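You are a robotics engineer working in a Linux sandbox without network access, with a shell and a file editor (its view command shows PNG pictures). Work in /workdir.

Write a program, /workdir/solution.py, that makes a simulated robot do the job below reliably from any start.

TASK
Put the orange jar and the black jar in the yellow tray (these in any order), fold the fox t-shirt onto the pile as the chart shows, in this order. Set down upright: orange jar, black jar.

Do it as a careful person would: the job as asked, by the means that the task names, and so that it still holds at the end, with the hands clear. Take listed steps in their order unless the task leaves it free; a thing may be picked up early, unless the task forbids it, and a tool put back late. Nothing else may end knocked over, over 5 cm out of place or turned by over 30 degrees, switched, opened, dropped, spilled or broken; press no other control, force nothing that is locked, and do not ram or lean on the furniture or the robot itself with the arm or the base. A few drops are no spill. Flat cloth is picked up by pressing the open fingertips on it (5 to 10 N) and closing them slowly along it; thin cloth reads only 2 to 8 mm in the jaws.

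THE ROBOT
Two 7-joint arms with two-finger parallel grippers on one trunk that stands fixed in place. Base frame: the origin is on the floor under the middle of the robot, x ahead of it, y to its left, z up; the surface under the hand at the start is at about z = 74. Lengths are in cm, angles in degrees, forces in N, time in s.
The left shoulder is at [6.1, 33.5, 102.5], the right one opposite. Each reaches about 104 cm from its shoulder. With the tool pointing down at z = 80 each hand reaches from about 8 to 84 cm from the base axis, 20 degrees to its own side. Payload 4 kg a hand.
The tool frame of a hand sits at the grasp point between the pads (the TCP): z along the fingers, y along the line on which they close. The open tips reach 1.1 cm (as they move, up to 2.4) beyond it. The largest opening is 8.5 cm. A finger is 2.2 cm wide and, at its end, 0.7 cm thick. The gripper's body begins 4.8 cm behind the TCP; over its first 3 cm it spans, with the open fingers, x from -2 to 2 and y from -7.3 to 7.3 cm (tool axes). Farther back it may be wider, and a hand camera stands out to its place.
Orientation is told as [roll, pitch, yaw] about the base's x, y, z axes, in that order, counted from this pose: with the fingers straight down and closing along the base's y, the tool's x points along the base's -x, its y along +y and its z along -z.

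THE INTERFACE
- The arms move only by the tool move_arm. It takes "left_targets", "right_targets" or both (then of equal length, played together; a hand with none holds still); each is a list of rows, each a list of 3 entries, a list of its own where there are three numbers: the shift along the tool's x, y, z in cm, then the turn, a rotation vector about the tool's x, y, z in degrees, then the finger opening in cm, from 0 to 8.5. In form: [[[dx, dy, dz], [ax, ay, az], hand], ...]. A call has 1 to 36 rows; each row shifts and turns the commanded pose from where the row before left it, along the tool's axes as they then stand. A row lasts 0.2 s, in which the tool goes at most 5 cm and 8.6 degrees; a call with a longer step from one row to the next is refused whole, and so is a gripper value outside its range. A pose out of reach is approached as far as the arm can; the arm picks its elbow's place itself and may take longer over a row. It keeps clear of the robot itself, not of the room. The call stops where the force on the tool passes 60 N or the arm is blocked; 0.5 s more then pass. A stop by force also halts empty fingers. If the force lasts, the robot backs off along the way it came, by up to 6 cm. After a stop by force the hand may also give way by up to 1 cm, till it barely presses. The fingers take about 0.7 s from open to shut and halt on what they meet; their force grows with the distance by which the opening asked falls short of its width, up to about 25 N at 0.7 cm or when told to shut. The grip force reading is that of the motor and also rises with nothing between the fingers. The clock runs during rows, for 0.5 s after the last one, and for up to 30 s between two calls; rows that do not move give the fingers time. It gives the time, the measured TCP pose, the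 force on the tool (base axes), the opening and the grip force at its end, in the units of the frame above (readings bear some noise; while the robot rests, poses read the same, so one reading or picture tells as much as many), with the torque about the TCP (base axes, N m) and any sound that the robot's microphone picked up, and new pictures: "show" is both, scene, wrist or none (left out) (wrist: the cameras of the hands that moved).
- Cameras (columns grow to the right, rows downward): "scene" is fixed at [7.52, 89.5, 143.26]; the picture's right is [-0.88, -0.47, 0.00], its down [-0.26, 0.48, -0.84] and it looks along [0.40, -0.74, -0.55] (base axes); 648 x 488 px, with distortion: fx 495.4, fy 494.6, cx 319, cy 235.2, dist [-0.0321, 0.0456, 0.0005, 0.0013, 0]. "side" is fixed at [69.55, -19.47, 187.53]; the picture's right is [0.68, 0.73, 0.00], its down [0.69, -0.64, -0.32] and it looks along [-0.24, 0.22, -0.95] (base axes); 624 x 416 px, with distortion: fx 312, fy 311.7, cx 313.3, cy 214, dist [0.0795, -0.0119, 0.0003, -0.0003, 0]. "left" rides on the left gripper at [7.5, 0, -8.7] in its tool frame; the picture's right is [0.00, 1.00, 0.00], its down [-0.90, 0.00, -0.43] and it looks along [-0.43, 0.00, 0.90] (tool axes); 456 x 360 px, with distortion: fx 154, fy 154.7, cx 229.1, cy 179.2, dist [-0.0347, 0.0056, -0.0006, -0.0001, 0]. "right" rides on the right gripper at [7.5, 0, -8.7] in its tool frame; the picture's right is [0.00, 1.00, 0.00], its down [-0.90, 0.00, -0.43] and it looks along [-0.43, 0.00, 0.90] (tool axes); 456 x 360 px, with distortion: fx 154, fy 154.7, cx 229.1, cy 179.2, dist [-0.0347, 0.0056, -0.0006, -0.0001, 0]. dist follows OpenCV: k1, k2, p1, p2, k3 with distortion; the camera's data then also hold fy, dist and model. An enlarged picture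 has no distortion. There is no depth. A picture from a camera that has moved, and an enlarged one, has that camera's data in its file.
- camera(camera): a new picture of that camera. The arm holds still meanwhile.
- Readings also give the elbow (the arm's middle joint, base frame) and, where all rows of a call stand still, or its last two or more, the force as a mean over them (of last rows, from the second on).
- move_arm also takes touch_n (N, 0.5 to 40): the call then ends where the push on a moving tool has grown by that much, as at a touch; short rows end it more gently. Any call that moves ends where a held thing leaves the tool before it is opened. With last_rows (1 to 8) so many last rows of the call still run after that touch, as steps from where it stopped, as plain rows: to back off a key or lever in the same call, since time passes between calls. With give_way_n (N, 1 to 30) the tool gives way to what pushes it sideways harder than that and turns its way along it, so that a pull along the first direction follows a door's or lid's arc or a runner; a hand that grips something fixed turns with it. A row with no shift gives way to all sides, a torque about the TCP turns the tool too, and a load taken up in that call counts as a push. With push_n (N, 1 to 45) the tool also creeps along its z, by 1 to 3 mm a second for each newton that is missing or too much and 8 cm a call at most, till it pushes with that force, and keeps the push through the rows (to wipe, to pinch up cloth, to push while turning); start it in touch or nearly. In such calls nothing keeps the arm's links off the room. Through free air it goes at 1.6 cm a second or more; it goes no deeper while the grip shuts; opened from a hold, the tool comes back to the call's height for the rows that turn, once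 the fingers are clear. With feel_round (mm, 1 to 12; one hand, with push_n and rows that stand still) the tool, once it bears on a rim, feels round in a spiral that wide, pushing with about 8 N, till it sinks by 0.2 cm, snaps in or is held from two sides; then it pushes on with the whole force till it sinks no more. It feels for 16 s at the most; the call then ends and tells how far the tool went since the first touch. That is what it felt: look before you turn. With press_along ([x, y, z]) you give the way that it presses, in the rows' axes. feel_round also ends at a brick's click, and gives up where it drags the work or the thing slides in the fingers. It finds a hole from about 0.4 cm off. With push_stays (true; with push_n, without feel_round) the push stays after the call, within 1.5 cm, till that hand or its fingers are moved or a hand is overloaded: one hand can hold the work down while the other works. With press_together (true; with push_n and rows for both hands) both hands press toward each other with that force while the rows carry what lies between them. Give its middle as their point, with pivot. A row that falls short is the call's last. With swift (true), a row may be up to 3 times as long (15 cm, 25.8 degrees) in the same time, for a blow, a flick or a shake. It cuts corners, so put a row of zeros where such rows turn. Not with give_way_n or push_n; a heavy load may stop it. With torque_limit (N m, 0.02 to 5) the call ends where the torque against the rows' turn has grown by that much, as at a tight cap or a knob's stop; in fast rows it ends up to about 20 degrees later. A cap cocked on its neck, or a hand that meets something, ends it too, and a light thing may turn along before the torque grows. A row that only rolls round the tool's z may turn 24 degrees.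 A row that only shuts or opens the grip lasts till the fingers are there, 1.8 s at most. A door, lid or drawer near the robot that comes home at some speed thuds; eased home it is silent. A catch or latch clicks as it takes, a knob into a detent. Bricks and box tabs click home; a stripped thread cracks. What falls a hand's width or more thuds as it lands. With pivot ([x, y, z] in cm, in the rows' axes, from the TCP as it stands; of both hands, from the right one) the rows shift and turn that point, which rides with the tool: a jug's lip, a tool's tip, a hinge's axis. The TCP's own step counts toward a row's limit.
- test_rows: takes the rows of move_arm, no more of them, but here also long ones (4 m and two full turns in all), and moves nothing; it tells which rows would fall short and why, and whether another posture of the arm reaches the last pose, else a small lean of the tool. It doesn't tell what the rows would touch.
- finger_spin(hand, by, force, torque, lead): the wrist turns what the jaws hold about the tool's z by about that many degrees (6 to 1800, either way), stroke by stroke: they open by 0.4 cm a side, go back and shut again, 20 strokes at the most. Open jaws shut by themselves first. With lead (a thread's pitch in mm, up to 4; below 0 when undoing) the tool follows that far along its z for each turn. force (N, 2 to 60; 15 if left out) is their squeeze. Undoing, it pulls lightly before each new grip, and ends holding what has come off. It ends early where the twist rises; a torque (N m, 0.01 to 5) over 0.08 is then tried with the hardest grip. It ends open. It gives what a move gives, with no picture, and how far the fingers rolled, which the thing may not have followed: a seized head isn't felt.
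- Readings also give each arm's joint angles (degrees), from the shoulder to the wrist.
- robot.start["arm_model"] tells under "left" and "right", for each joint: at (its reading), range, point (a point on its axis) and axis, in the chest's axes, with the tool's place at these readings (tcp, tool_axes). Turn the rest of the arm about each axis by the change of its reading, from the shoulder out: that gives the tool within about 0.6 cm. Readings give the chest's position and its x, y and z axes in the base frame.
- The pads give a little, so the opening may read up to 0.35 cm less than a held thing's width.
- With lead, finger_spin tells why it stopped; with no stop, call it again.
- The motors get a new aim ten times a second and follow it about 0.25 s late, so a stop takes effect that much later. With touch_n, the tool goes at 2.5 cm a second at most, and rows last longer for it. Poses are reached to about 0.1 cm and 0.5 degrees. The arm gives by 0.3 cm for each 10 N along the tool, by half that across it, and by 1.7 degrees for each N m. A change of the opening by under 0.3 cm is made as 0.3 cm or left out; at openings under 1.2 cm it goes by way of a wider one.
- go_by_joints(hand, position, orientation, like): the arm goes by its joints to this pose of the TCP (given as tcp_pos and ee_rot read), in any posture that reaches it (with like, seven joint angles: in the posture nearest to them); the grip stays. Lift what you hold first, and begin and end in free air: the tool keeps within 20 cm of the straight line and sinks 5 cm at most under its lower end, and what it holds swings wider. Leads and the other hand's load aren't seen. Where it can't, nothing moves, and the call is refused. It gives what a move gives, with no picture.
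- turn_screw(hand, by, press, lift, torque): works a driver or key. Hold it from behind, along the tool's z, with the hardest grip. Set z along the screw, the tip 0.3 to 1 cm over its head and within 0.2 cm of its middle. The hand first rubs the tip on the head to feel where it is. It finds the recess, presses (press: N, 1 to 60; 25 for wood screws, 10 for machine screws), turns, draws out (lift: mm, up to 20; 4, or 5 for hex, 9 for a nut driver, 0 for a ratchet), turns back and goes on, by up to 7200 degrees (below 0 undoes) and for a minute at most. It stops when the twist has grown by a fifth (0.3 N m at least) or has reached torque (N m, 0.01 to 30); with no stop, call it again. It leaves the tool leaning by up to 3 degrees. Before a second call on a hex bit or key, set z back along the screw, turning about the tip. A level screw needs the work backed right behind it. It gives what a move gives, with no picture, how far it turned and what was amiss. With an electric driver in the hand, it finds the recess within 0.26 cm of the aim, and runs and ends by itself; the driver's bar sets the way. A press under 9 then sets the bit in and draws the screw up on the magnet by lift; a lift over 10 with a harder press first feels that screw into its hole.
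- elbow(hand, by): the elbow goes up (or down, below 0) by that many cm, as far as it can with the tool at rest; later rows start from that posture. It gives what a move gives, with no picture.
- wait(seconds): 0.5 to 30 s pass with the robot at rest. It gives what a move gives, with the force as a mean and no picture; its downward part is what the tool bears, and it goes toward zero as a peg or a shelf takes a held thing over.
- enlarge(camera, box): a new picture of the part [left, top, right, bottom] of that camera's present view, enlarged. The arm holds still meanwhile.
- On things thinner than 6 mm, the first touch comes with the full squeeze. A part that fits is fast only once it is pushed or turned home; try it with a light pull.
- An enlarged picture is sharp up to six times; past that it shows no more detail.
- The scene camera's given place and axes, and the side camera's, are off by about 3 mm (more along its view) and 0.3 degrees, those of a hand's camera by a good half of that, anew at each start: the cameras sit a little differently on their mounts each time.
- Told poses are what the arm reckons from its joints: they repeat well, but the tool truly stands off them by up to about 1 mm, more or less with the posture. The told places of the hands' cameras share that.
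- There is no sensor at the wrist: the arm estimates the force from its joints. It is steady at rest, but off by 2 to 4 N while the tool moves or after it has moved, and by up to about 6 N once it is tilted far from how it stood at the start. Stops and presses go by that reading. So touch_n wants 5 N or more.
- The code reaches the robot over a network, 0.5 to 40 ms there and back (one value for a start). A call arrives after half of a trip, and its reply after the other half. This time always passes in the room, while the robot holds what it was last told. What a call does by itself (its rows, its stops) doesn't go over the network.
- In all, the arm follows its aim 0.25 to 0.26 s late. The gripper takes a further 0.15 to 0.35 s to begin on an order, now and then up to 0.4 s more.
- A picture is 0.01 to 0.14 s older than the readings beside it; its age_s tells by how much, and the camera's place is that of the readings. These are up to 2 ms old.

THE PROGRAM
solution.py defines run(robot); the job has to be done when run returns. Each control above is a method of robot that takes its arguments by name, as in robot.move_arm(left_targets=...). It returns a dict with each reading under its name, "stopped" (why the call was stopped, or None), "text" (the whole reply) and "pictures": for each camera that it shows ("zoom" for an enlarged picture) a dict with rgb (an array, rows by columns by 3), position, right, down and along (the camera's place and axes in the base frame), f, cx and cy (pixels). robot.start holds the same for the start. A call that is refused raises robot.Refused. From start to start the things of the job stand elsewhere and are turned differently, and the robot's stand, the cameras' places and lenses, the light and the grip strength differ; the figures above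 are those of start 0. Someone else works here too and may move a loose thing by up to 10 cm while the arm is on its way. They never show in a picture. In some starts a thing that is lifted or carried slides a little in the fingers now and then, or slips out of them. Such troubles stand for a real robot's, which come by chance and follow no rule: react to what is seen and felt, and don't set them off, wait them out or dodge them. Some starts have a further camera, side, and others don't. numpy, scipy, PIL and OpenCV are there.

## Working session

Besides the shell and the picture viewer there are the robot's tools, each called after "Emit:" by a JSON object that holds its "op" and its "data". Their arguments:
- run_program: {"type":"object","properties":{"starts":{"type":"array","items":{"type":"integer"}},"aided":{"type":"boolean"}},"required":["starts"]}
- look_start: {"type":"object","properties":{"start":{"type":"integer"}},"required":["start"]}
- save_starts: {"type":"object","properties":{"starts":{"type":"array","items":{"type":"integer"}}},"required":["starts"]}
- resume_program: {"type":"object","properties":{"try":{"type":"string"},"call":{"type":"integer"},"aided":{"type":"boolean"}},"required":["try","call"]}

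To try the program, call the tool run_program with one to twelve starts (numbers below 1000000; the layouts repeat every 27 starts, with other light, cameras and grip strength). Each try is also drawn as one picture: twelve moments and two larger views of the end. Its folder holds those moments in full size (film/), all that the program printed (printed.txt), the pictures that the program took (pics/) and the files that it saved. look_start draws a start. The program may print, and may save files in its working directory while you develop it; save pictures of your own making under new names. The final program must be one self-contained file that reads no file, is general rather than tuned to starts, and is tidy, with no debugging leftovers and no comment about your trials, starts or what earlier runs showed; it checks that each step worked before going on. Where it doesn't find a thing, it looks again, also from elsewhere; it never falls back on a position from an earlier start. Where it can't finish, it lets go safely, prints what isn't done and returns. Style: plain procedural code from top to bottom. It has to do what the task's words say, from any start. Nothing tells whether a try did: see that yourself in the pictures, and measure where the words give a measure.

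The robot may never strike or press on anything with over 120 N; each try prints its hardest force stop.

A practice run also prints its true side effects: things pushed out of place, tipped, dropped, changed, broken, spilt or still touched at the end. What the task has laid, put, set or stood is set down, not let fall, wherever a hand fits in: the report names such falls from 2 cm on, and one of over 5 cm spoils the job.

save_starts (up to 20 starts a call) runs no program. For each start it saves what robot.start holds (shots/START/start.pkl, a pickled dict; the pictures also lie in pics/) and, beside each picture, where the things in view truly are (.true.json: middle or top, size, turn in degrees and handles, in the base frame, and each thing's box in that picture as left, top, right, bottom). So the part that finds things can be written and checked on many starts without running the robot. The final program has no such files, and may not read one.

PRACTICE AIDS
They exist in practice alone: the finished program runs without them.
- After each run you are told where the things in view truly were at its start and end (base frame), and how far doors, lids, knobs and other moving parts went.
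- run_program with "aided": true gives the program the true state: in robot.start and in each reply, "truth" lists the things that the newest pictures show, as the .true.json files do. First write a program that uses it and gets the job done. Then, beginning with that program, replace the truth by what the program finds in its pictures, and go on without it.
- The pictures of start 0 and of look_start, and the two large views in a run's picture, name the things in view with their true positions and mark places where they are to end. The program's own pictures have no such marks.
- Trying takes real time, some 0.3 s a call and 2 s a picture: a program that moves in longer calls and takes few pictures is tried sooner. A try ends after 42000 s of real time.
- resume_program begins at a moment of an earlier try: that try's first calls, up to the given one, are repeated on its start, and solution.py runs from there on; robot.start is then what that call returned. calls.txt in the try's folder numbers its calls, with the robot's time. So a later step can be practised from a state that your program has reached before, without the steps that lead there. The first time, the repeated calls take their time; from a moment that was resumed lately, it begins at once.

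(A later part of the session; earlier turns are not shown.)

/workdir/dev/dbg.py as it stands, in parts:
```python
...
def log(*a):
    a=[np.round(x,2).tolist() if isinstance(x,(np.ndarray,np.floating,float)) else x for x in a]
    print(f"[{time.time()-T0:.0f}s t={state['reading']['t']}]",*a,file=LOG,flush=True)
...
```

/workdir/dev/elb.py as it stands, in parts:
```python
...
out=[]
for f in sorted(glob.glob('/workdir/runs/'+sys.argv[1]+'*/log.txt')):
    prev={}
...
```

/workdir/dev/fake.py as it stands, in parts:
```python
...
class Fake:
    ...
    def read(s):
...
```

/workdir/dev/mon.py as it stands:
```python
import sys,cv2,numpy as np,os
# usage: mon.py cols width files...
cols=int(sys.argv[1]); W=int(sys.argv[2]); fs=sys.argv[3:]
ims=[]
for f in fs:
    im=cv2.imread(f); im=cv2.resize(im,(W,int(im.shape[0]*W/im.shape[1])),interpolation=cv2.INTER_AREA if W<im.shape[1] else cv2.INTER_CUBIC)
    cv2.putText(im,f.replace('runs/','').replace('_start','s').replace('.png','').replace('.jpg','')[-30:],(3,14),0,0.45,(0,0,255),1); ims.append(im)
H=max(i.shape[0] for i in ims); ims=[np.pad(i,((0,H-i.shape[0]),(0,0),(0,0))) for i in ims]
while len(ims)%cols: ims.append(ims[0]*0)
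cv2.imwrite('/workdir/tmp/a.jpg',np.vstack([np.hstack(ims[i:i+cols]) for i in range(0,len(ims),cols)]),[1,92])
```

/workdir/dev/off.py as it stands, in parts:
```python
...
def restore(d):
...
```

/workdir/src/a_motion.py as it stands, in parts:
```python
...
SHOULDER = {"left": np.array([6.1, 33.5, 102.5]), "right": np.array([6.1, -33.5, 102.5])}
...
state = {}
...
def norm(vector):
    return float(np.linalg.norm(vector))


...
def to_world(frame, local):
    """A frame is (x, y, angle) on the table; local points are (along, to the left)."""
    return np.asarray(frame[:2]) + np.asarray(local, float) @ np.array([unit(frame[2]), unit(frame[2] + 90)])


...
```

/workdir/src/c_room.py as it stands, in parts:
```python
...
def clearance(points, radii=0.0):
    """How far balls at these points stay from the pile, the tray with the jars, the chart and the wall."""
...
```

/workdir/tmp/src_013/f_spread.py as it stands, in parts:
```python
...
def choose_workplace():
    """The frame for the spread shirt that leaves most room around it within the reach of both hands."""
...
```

View /workdir/tmp/a.jpg

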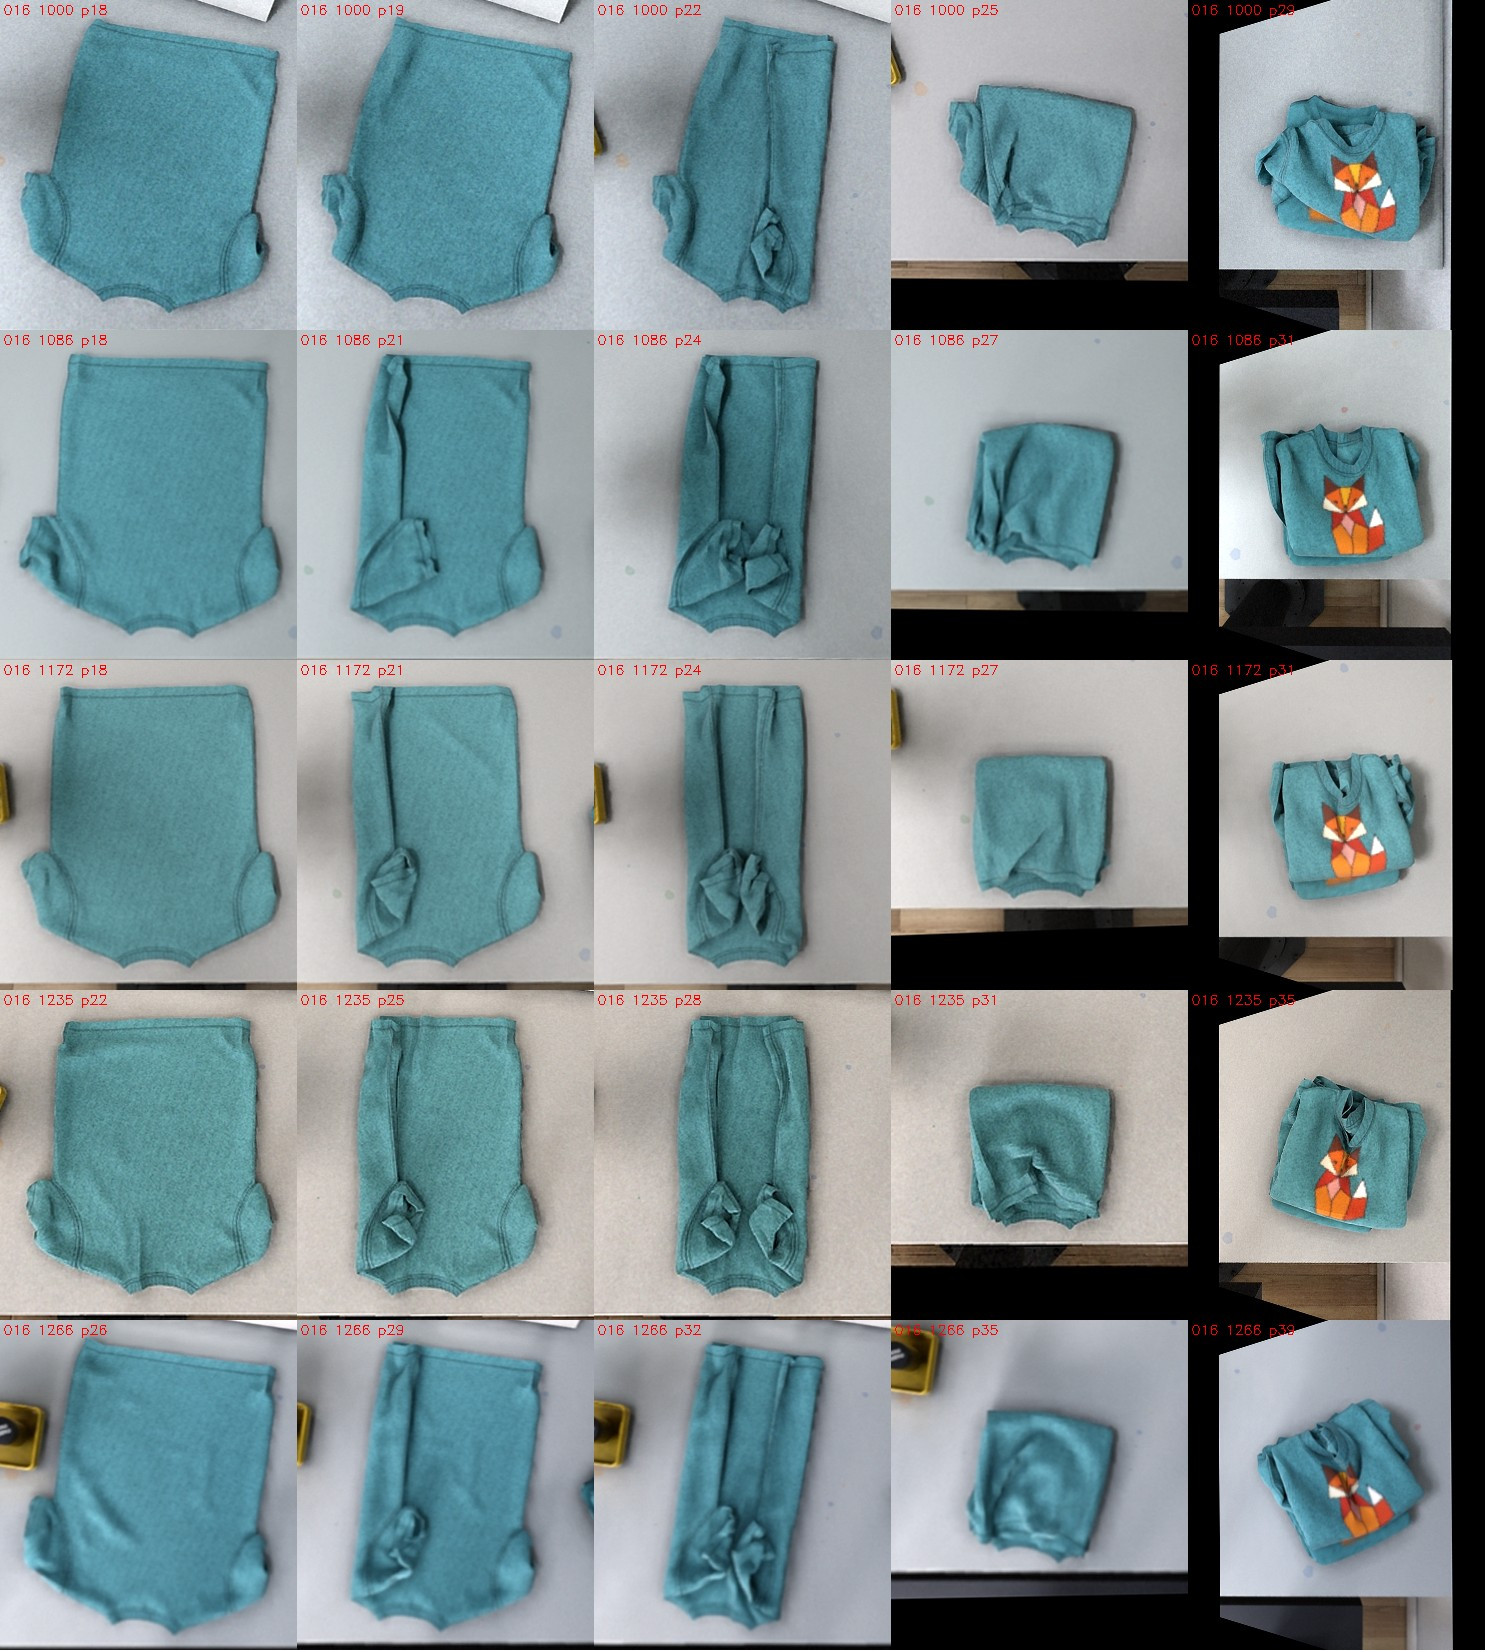

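```bash
cd /workdir && cd runs && python3 ../dev/mon.py 4 450 016_start1235/p{23,24,29,30,32,33,34}*.jpg 016_start1235/film/$(ls 016_start1235/film | tail -2 | head -1) 016_start1086/p{19,20,25,26,28,29,30}*.jpg 016_start1086/film/$(ls 016_start1086/film | tail -1); ls 016_start1086/film; tail -5 016_start1086/log.txt | cut -c1-400; cat 016_start1086/printed.txt | head
```

```text
00_0s.png
01_18s.png
02_30s.png
03_48s.png
04_66s.png
05_77s.png
06_92s.png
07_103s.png
08_128s.png
09_154s.png
10_179s.png
11_207s.png
[2266s t=202.6]     TRUE [[[51.6, -14.5, 81.6], [50.9, -34.5, 78.7], [42.4, -34.0, 78.1], [43.7, -25.2, 78.6]], [51.3, -25.1, 81.9], 0.29, 82.9]
[2266s t=202.6] OK True
[2278s t=203.7]   elbow right [16.0, 32.0, 30.5, 94.2, -18.8, 63.8, 26.2]
[2283s t=206.6]   mv l [50.0,18.0,102.0,5.1,0.0,0.0,2.5] err[-0.1,-0.0,-0.1,0.0,-0.1,-0.3] F[0.5,-1.5,-0.2] w2.57 j[35,23,25,84,-10,75,-15] | r [42.4,-29.7,109.3,90.0,0.0,0.0,8.5] err[-0.1,0.1,0.0,-0.1,0.1,-0.1] F[0.5,-0.8,0.5] w8.52 j[17,7,14,90,-2,83,87] n 8 
[2285s t=206.6]   pic p31_look_down
```

View /workdir/tmp/a.jpg

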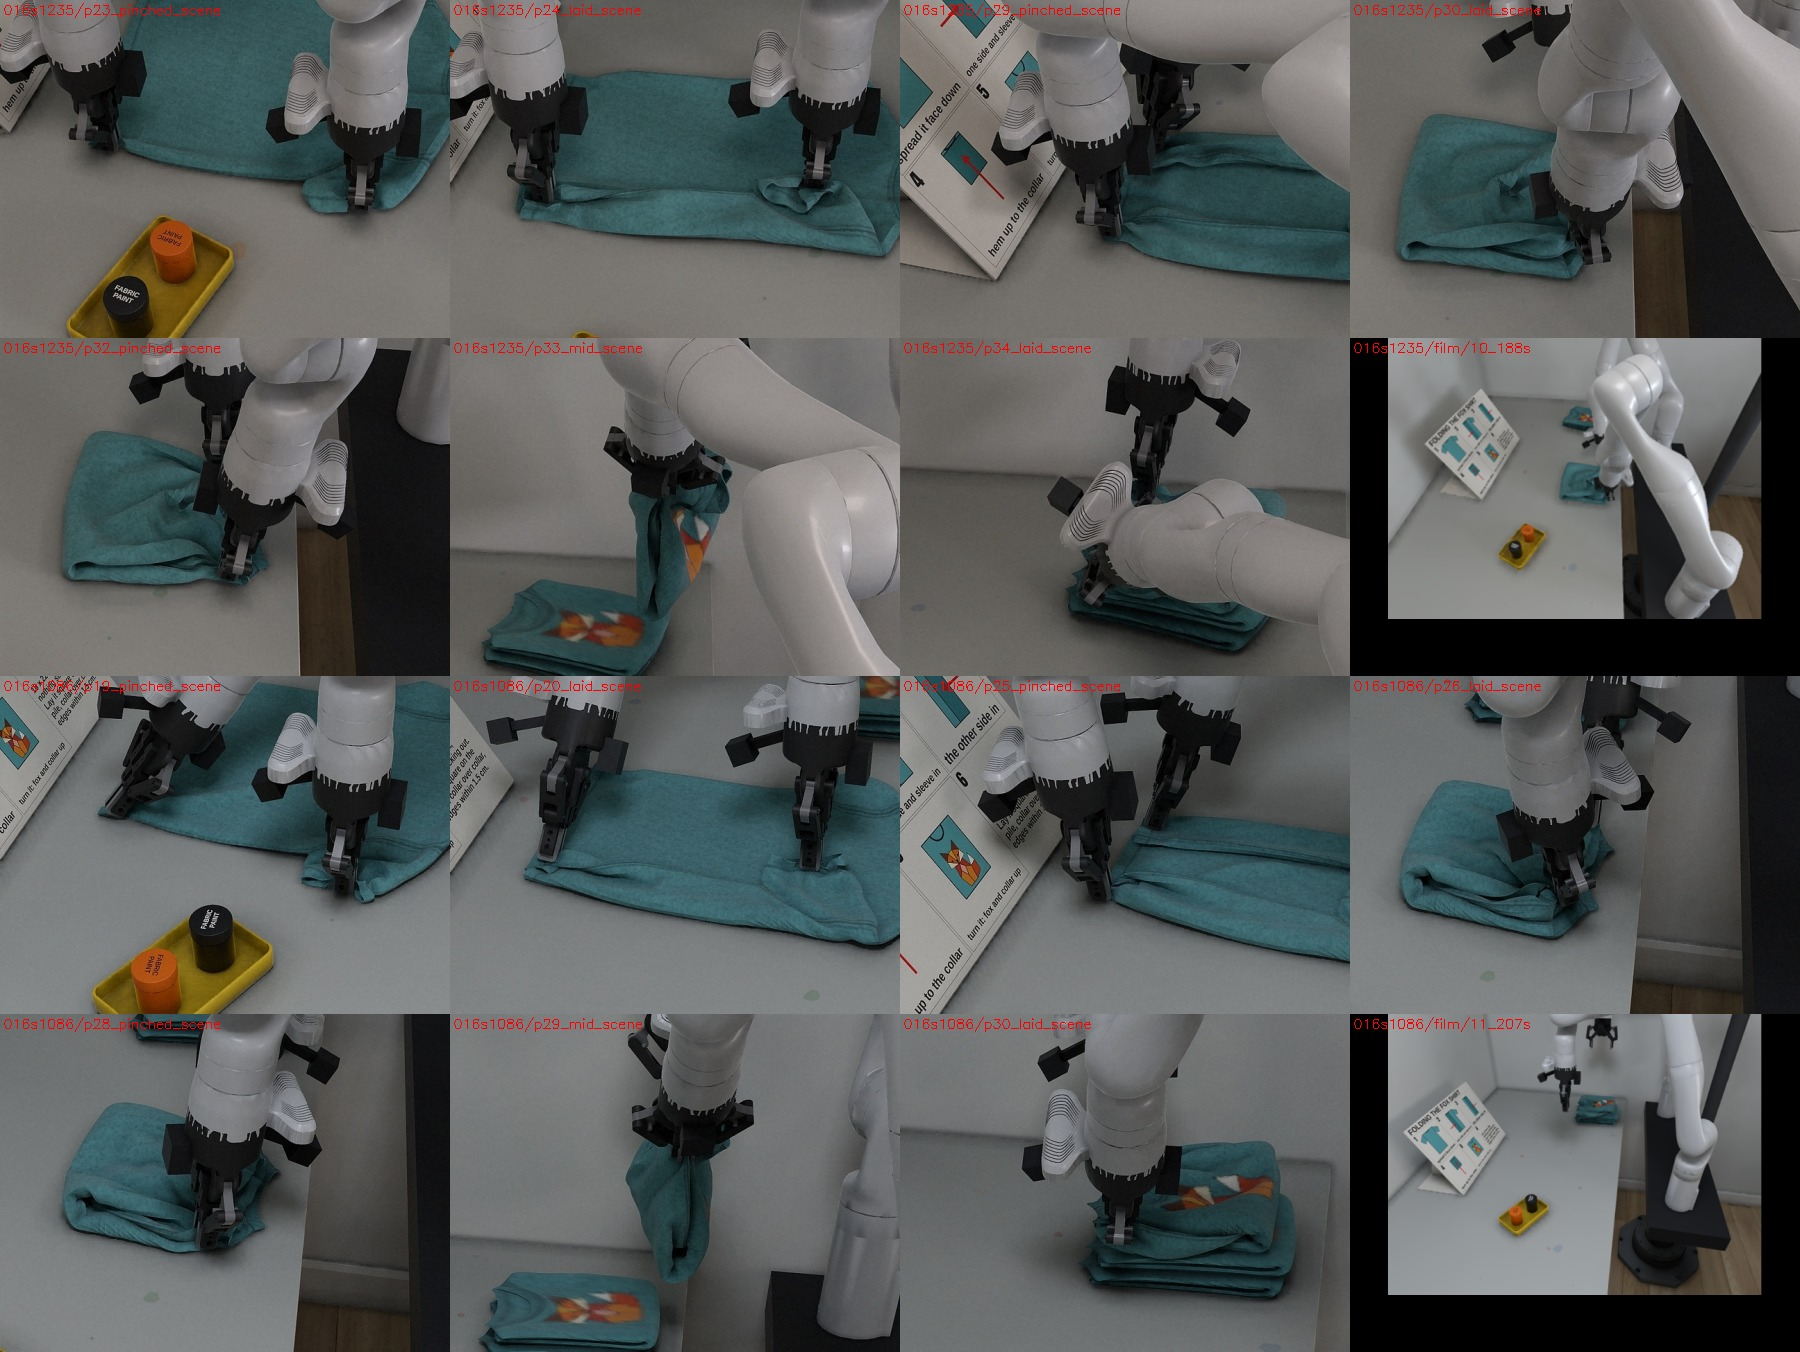

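```bash
cd /workdir && cd runs && fs=""; for s in 1000 1029 1058 1086 1114 1172 1201 1235; do fs="$fs $(ls 016_start$s/*hang_scene.jpg | tr '\n' ' ')"; done; python3 ../dev/mon.py 4 450 $fs; for s in 1086 1235; do grep TRUE 016_start$s/log.txt | sed -E 's/.*t=([0-9.]+).*, ([0-9.]+), ([0-9.]+)\]$/\1:\2:\3/' | tr '\n' ' '; echo; done
```

```text
0.0:0.19:86.5 67.2:0.2:86.4 69.0:0.19:86.3 71.1:0.3:80.9 73.8:0.31:80.7 84.0:0.31:80.7 85.2:0.3:80.7 89.7:0.17:113.4 92.0:0.12:113.1 92.0:0.12:113.1 95.6:0.61:77.6 97.7:0.64:78.2 104.5:0.64:78.2 106.8:0.62:78.1 111.8:0.16:123.0 113.9:0.16:122.9 118.3:0.9:77.3 121.0:0.91:77.2 129.2:0.91:76.8 130.5:0.9:76.8 134.2:0.72:77.2 134.2:0.72:77.2 136.9:0.72:76.9 145.2:0.72:76.9 146.5:0.72:76.9 149.0:0.55:77.7 151.2:0.56:77.3 158.7:0.56:77.3 160.2:0.53:77.3 167.1:0.29:79.0 169.8:0.29:78.9 188.5:0.29:79.0 190.7:0.28:78.9 197.2:0.14:104.4 197.2:0.14:104.4 200.7:0.27:82.8 202.6:0.29:82.9 
0.0:0.2:86.5 88.3:0.2:86.4 90.0:0.19:86.3 92.2:0.29:83.2 94.8:0.3:83.1 102.3:0.3:83.1 103.5:0.29:83.0 107.2:0.19:112.1 109.3:0.17:112.5 109.3:0.17:112.5 113.0:0.63:78.3 115.7:0.64:77.2 123.2:0.64:77.2 128.7:0.63:77.2 133.6:0.18:122.9 135.6:0.18:122.8 139.9:0.87:77.7 141.8:0.88:77.6 148.4:0.88:77.6 149.7:0.87:77.6 153.2:0.7:77.6 155.8:0.7:77.6 164.8:0.71:77.5 166.6:0.7:77.5 169.6:0.55:77.5 171.5:0.56:77.5 173.7:0.56:77.5 180.9:0.56:77.5 182.4:0.55:77.5 188.1:0.29:78.7 190.2:0.29:78.5 202.8:0.29:78.2 204.5:0.27:78.5 211.3:0.12:103.7 215.6:0.25:83.6 217.8:0.28:83.2 
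```

View /workdir/tmp/a.jpg

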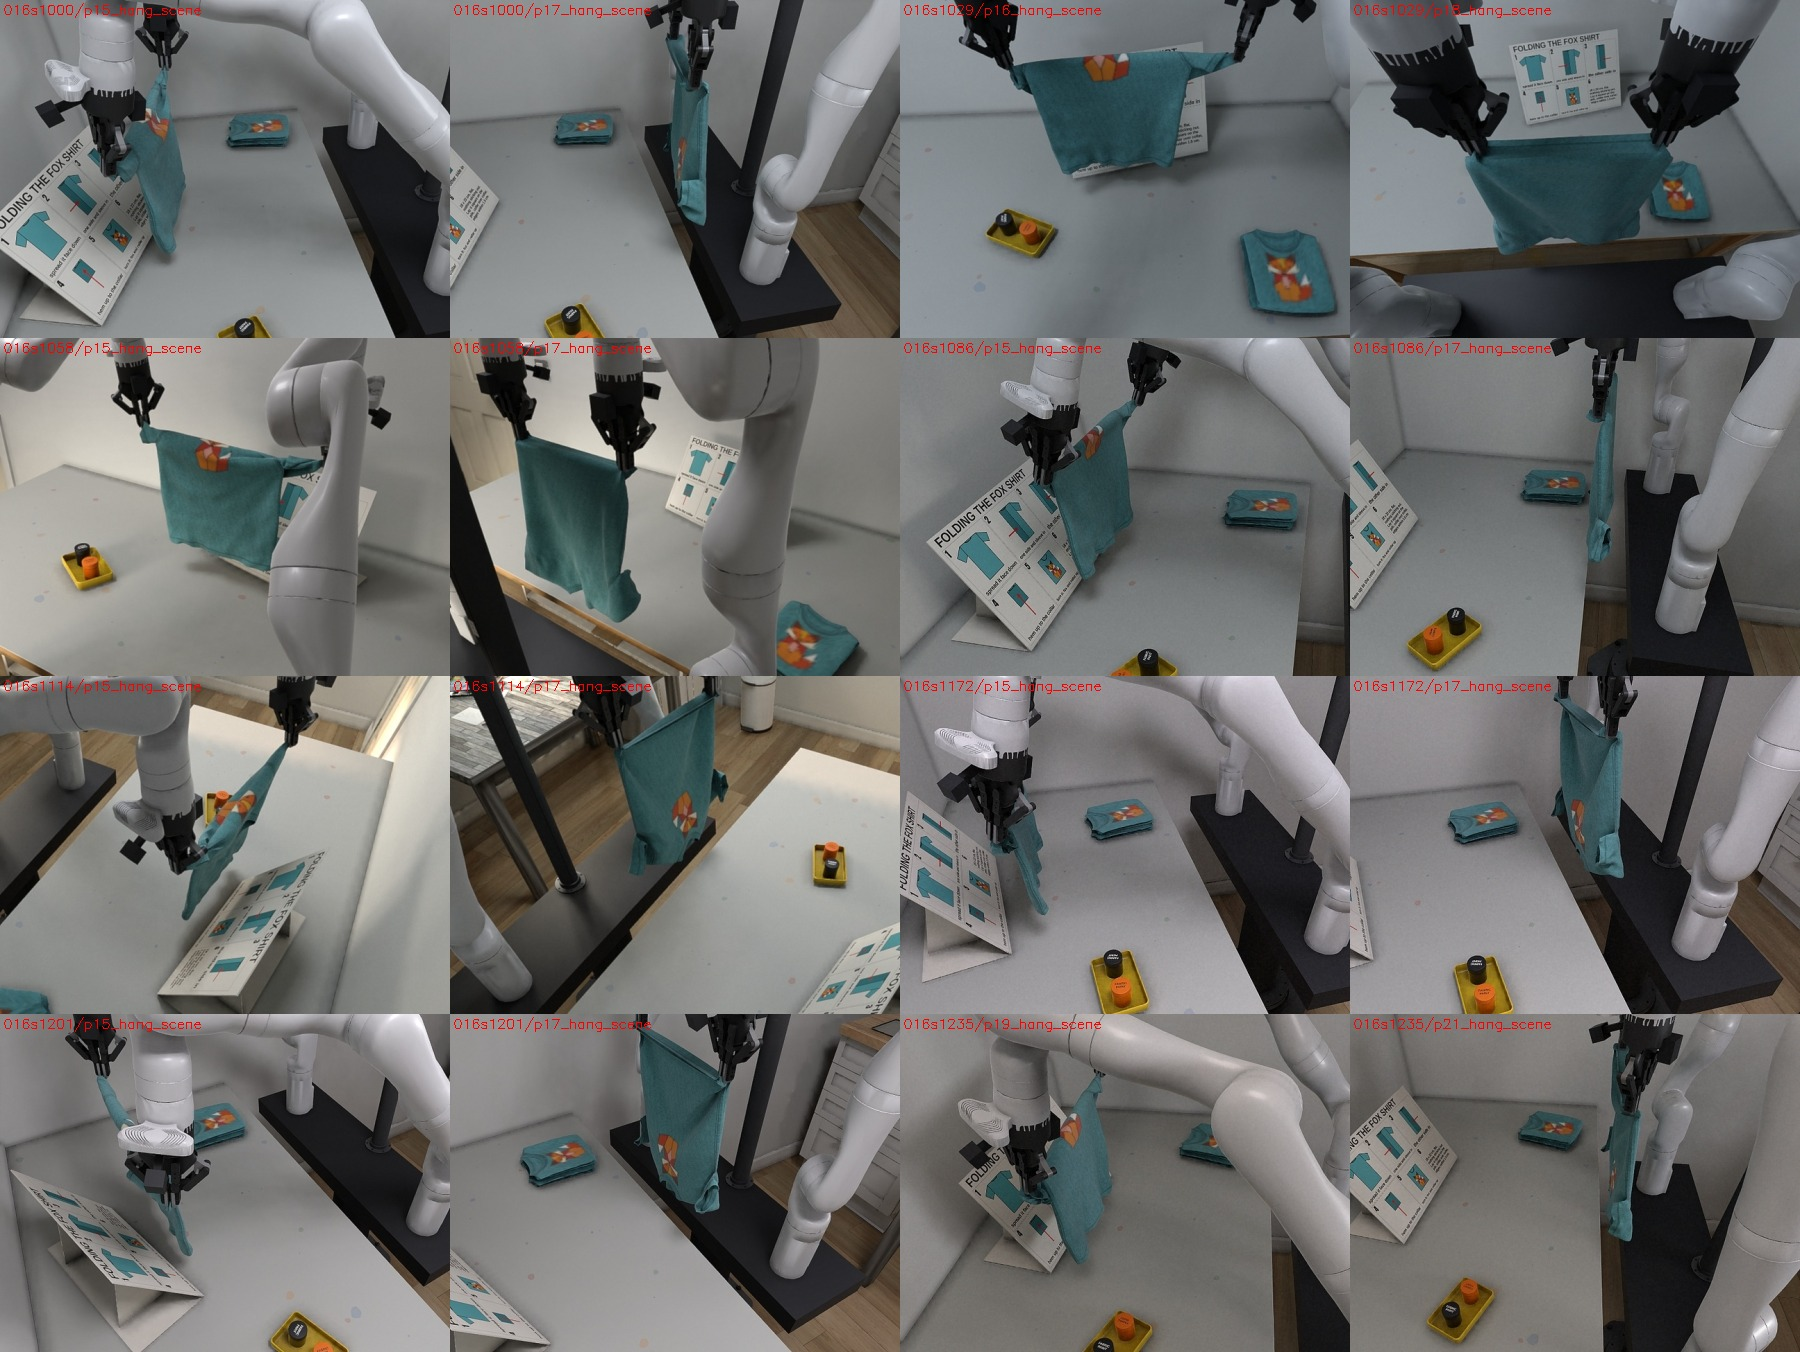

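```bash
cd /workdir && cat > dev/pin.py <<'E'
# usage: pin.py runglob : force at press / after closing and widths for each edge pinch
import sys,glob,re
for d in sorted(glob.glob('/workdir/runs/'+sys.argv[1]+'*')):
    L=[l for l in open(d+'/log.txt') if 'TRUE' not in l]; out=[]
    for i,l in enumerate(L):
        if 'pinched' in l:
            mv=[x for x in L[max(0,i-6):i] if ' mv ' in x][-2:]
            F=[[round(float(z)) for z in re.findall(r'F\[[^,]*,[^,]*,([^\]]*)\]',x)] for x in mv]; w=re.findall(r' w([-0-9.]+)',mv[-1])
            out.append(f"{F[0]}>{F[1]} w{','.join(w)}".replace(', ',','))
    print(d.split('start')[1],' | '.join(out))
E
python3 dev/pin.py 016; python3 dev/stage.py 013 hang "[2]" 26 330 6 0.9
```

```text
1000 [4,11]>[5,16] w0.35,0.51 | [5,6]>[5,7] w0.16,0.48 | [6,11]>[10,19] w0.45,0.77
1029 [2,12]>[4,12] w0.24,0.2 | [4,13]>[5,16] w0.43,0.32 | [6,4]>[7,5] w0.2,0.24 | [8,10]>[14,18] w0.43,0.43
1058 [2,10]>[2,10] w0.25,0.31 | [7,9]>[7,11] w0.25,0.28 | [4,1]>[4,4] w0.39,0.45 | [5,3]>[8,13] w0.48,0.48
1086 [2,8]>[3,9] w0.29,0.41 | [6,10]>[5,13] w0.24,0.19 | [7,6]>[9,8] w0.43,0.43 | [10,10]>[15,13] w0.72,0.65
1114 [3,12]>[4,14] w0.29,0.2 | [4,10]>[4,12] w0.2,0.35 | [2,4]>[6,5] w0.2,0.49 | [12,6]>[16,12] w0.32,0.64
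1144 [1,12]>[1,13] w0.32,0.23 | [8,7]>[6,10] w0.27,0.23
1172 [3,5]>[4,5] w0.36,0.24 | [2,11]>[2,17] w0.32,0.36 | [4,7]>[4,10] w0.15,0.48 | [1,2]>[7,13] w0.44,0.77
1201 [7,7]>[6,10] w0.2,0.23 | [4,13]>[3,14] w0.2,0.2 | [5,5]>[6,6] w0.23,0.23 | [11,9]>[18,18] w0.81,0.52
1235 [8,10]>[9,12] w0.29,0.16 | [4,12]>[5,14] w0.24,0.16 | [8,6]>[10,7] w0.29,0.29 | [7,9]>[16,22] w0.53,0.65
1266 [4,14]>[6,12] w0.24,0.24 | [5,11]>[7,10] w0.32,0.36 | [4,6]>[9,8] w0.48,0.36 | [7,11]>[15,18] w0.69,0.64
1295 [6,9]>[7,11] w0.31,0.31 | [2,13]>[3,14] w0.43,0.37 | [4,7]>[6,8] w0.56,0.68 | [3,4]>[17,13] w0.71,0.71
972 
```

View /workdir/tmp/a.jpg

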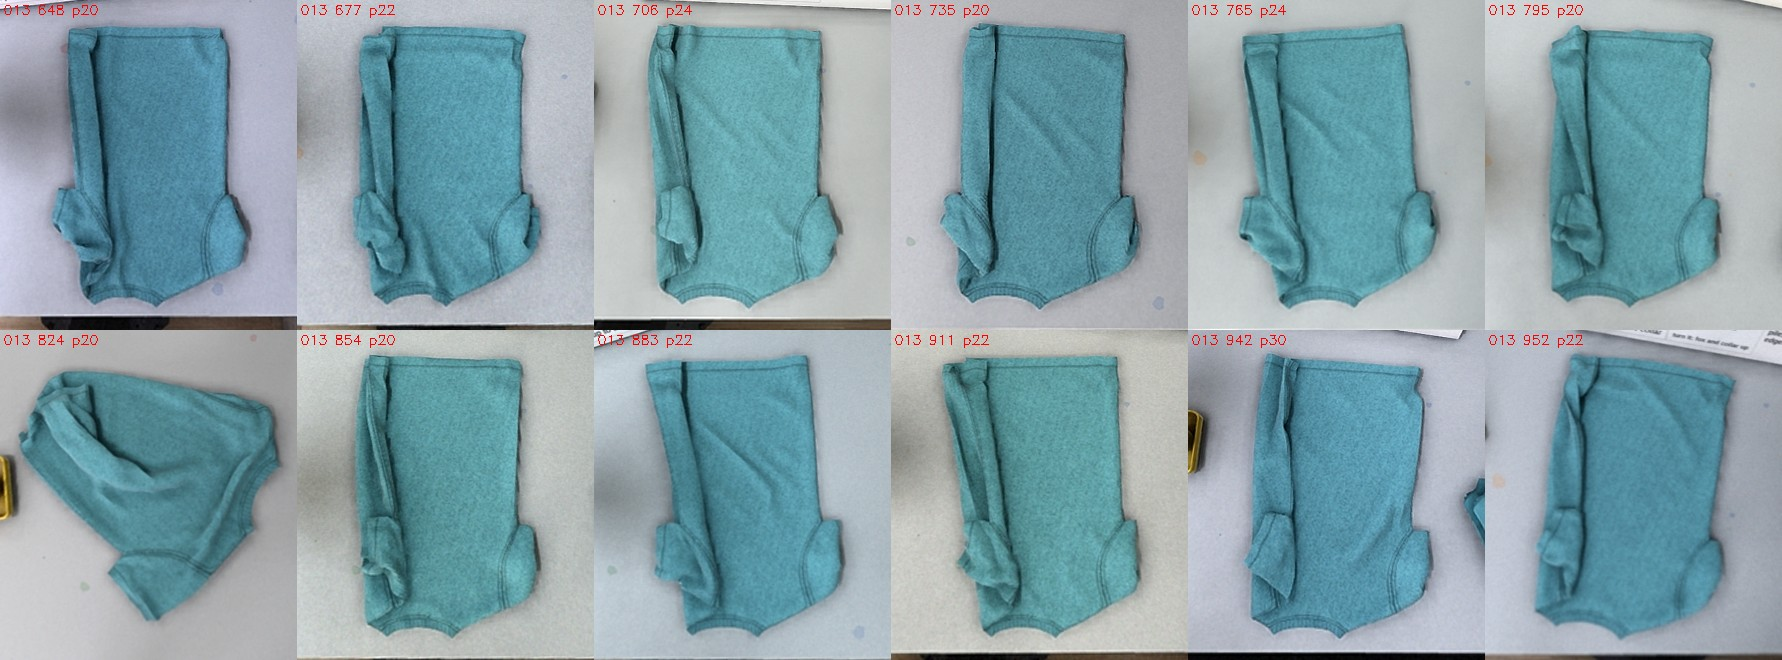

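```bash
cd /workdir
cat > dev/t8.py <<'E'
exec(open('/workdir/dev/off.py').read())
seen={}
for d in sorted(glob.glob('runs/0*')):
    try:
        if restore(d): seen[int(d.split('start')[1])%27]=d
    except Exception as e: pass
pickle.dump(seen,open('tmp/layouts.pkl','wb'))
for sl in (22,26):
  HALF_OUTLINE = np.array([[22, 15.6], [-3.8, 16.4], [-3, 20], [-11.5, sl], [-17.8, 15], [-22, 5.6]])
  SHIRT_OUTLINE = np.vstack([HALF_OUTLINE, HALF_OUTLINE[::-1] * [1, -1]])
  if sl==22: continue
  for k in sorted(seen):
    restore(seen[k]); w=choose_workplace(); p=to_world(w,SHIRT_OUTLINE); room=clearance(np.column_stack([p,np.full(len(p),76)]))
    g=to_world(state['pile'],[8,7]); r=norm(g-SHOULDER['left'][:2])
    print(k,'edge',round(state['edge']),'pile',np.round(state['pile']).astype(int),'tray',np.round(state['tray']).astype(int),'chart',np.round(state['chart']).astype(int),'work',np.round(w).astype(int),'room L',room[:6].min().round(),'R',room[6:].min().round(),'reach',round(r),'lean',round(np.degrees(np.arcsin(np.clip((r-71)/33,0,1)))))
E
python3 dev/t8.py
```

```text
0 edge 23 pile [ 39 -47  -9] tray [55 47 77] chart [72 -5  6] work [46 -3  0] room L 3.0 R 6.0 reach 86 lean 26
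1 edge 22 pile [ 41 -46  -8] tray [ 53  44 110] chart [ 77  12 -18] work [47  7 -8] room L 8.0 R 5.0 reach 85 lean 26
2 edge 22 pile [ 43 -34  -1] tray [ 53  33 114] chart [78 -5 -8] work [47  6 -2] room L 6.0 R 3.0 reach 76 lean 8
3 edge 23 pile [ 39 -38  -4] tray [53 27 63] chart [76 -7 13] work [47  1  4] room L 3.0 R 2.0 reach 77 lean 10
4 edge 22 pile [ 40 -70  -5] tray [57  6 69] chart [ 71 -31  -2] work [ 46 -23   0] room L 5.0 R 4.0 reach 106 lean 90
5 edge 23 pile [ 42 -40 -15] tray [54 42 62] chart [ 75   2 -13] work [47 10  0] room L 8.0 R 4.0 reach 82 lean 20
6 edge 28 pile [ 42 -24   4] tray [58 49 61] chart [83 24  0] work [52 17 -1] room L 7.0 R 5.0 reach 67 lean 0
7 edge 22 pile [ 40 -46  22] tray [ 58  43 113] chart [ 69   1 -12] work [46 15 -8] room L 7.0 R 3.0 reach 80 lean 16
8 edge 27 pile [ 46 -18  -9] tray [ 57  54 109] chart [82 18  5] work [52 24  0] room L 6.0 R 4.0 reach 67 lean 0
9 edge 23 pile [ 43 -72   6] tray [ 54  16 102] chart [ 78 -31  -4] work [ 48 -15   2] room L 7.0 R 9.0 reach 107 lean 90
10 edge 23 pile [ 40 -31  -3] tray [ 58  47 117] chart [71 -2 -8] work [47 16 -1] room L 12.0 R 3.0 reach 72 lean 1
11 edge 27 pile [ 47 -33  11] tray [57 35 96] chart [83  0 11] work [51  6  0] room L 4.0 R 4.0 reach 75 lean 7
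12 edge 28 pile [ 46 -32 -24] tray [60 38 94] chart [ 80  -8 -11] work [53 10 -1] room L 6.0 R 3.0 reach 80 lean 16
13 edge 23 pile [ 40 -38  -3] tray [ 53  46 110] chart [74  2 17] work [46 10  0] room L 3.0 R 7.0 reach 78 lean 11
14 edge 27 pile [ 45 -18  16] tray [56 51 94] chart [86 21  4] work [51 22  0] room L 4.0 R 4.0 reach 61 lean 0
17 edge 28 pile [ 48 -38  11] tray [60 43 65] chart [ 83   3 -10] work [53  4 -2] room L 10.0 R 7.0 reach 80 lean 15
18 edge 27 pile [ 47 -39 -14] tray [60 34 65] chart [82 -6 10] work [52  4  0] room L 7.0 R 5.0 reach 84 lean 24
19 edge 28 pile [ 43 -50  -1] tray [58 33 72] chart [81 -7 17] work [52 -8  0] room L 3.0 R 6.0 reach 89 lean 34
20 edge 23 pile [ 41 -61 -15] tray [57 19 66] chart [ 75 -20  -7] work [ 47 -11   0] room L 8.0 R 5.0 reach 100 lean 62
24 edge 18 pile [ 37 -41  26] tray [52 19 81] chart [ 70  -7 -12] work [42 -5 -9] room L 5.0 R 5.0 reach 74 lean 5
26 edge 23 pile [ 38 -64  -3] tray [ 56  19 124] chart [ 76 -23  10] work [ 47 -13   0] room L 6.0 R 8.0 reach 100 lean 60
```

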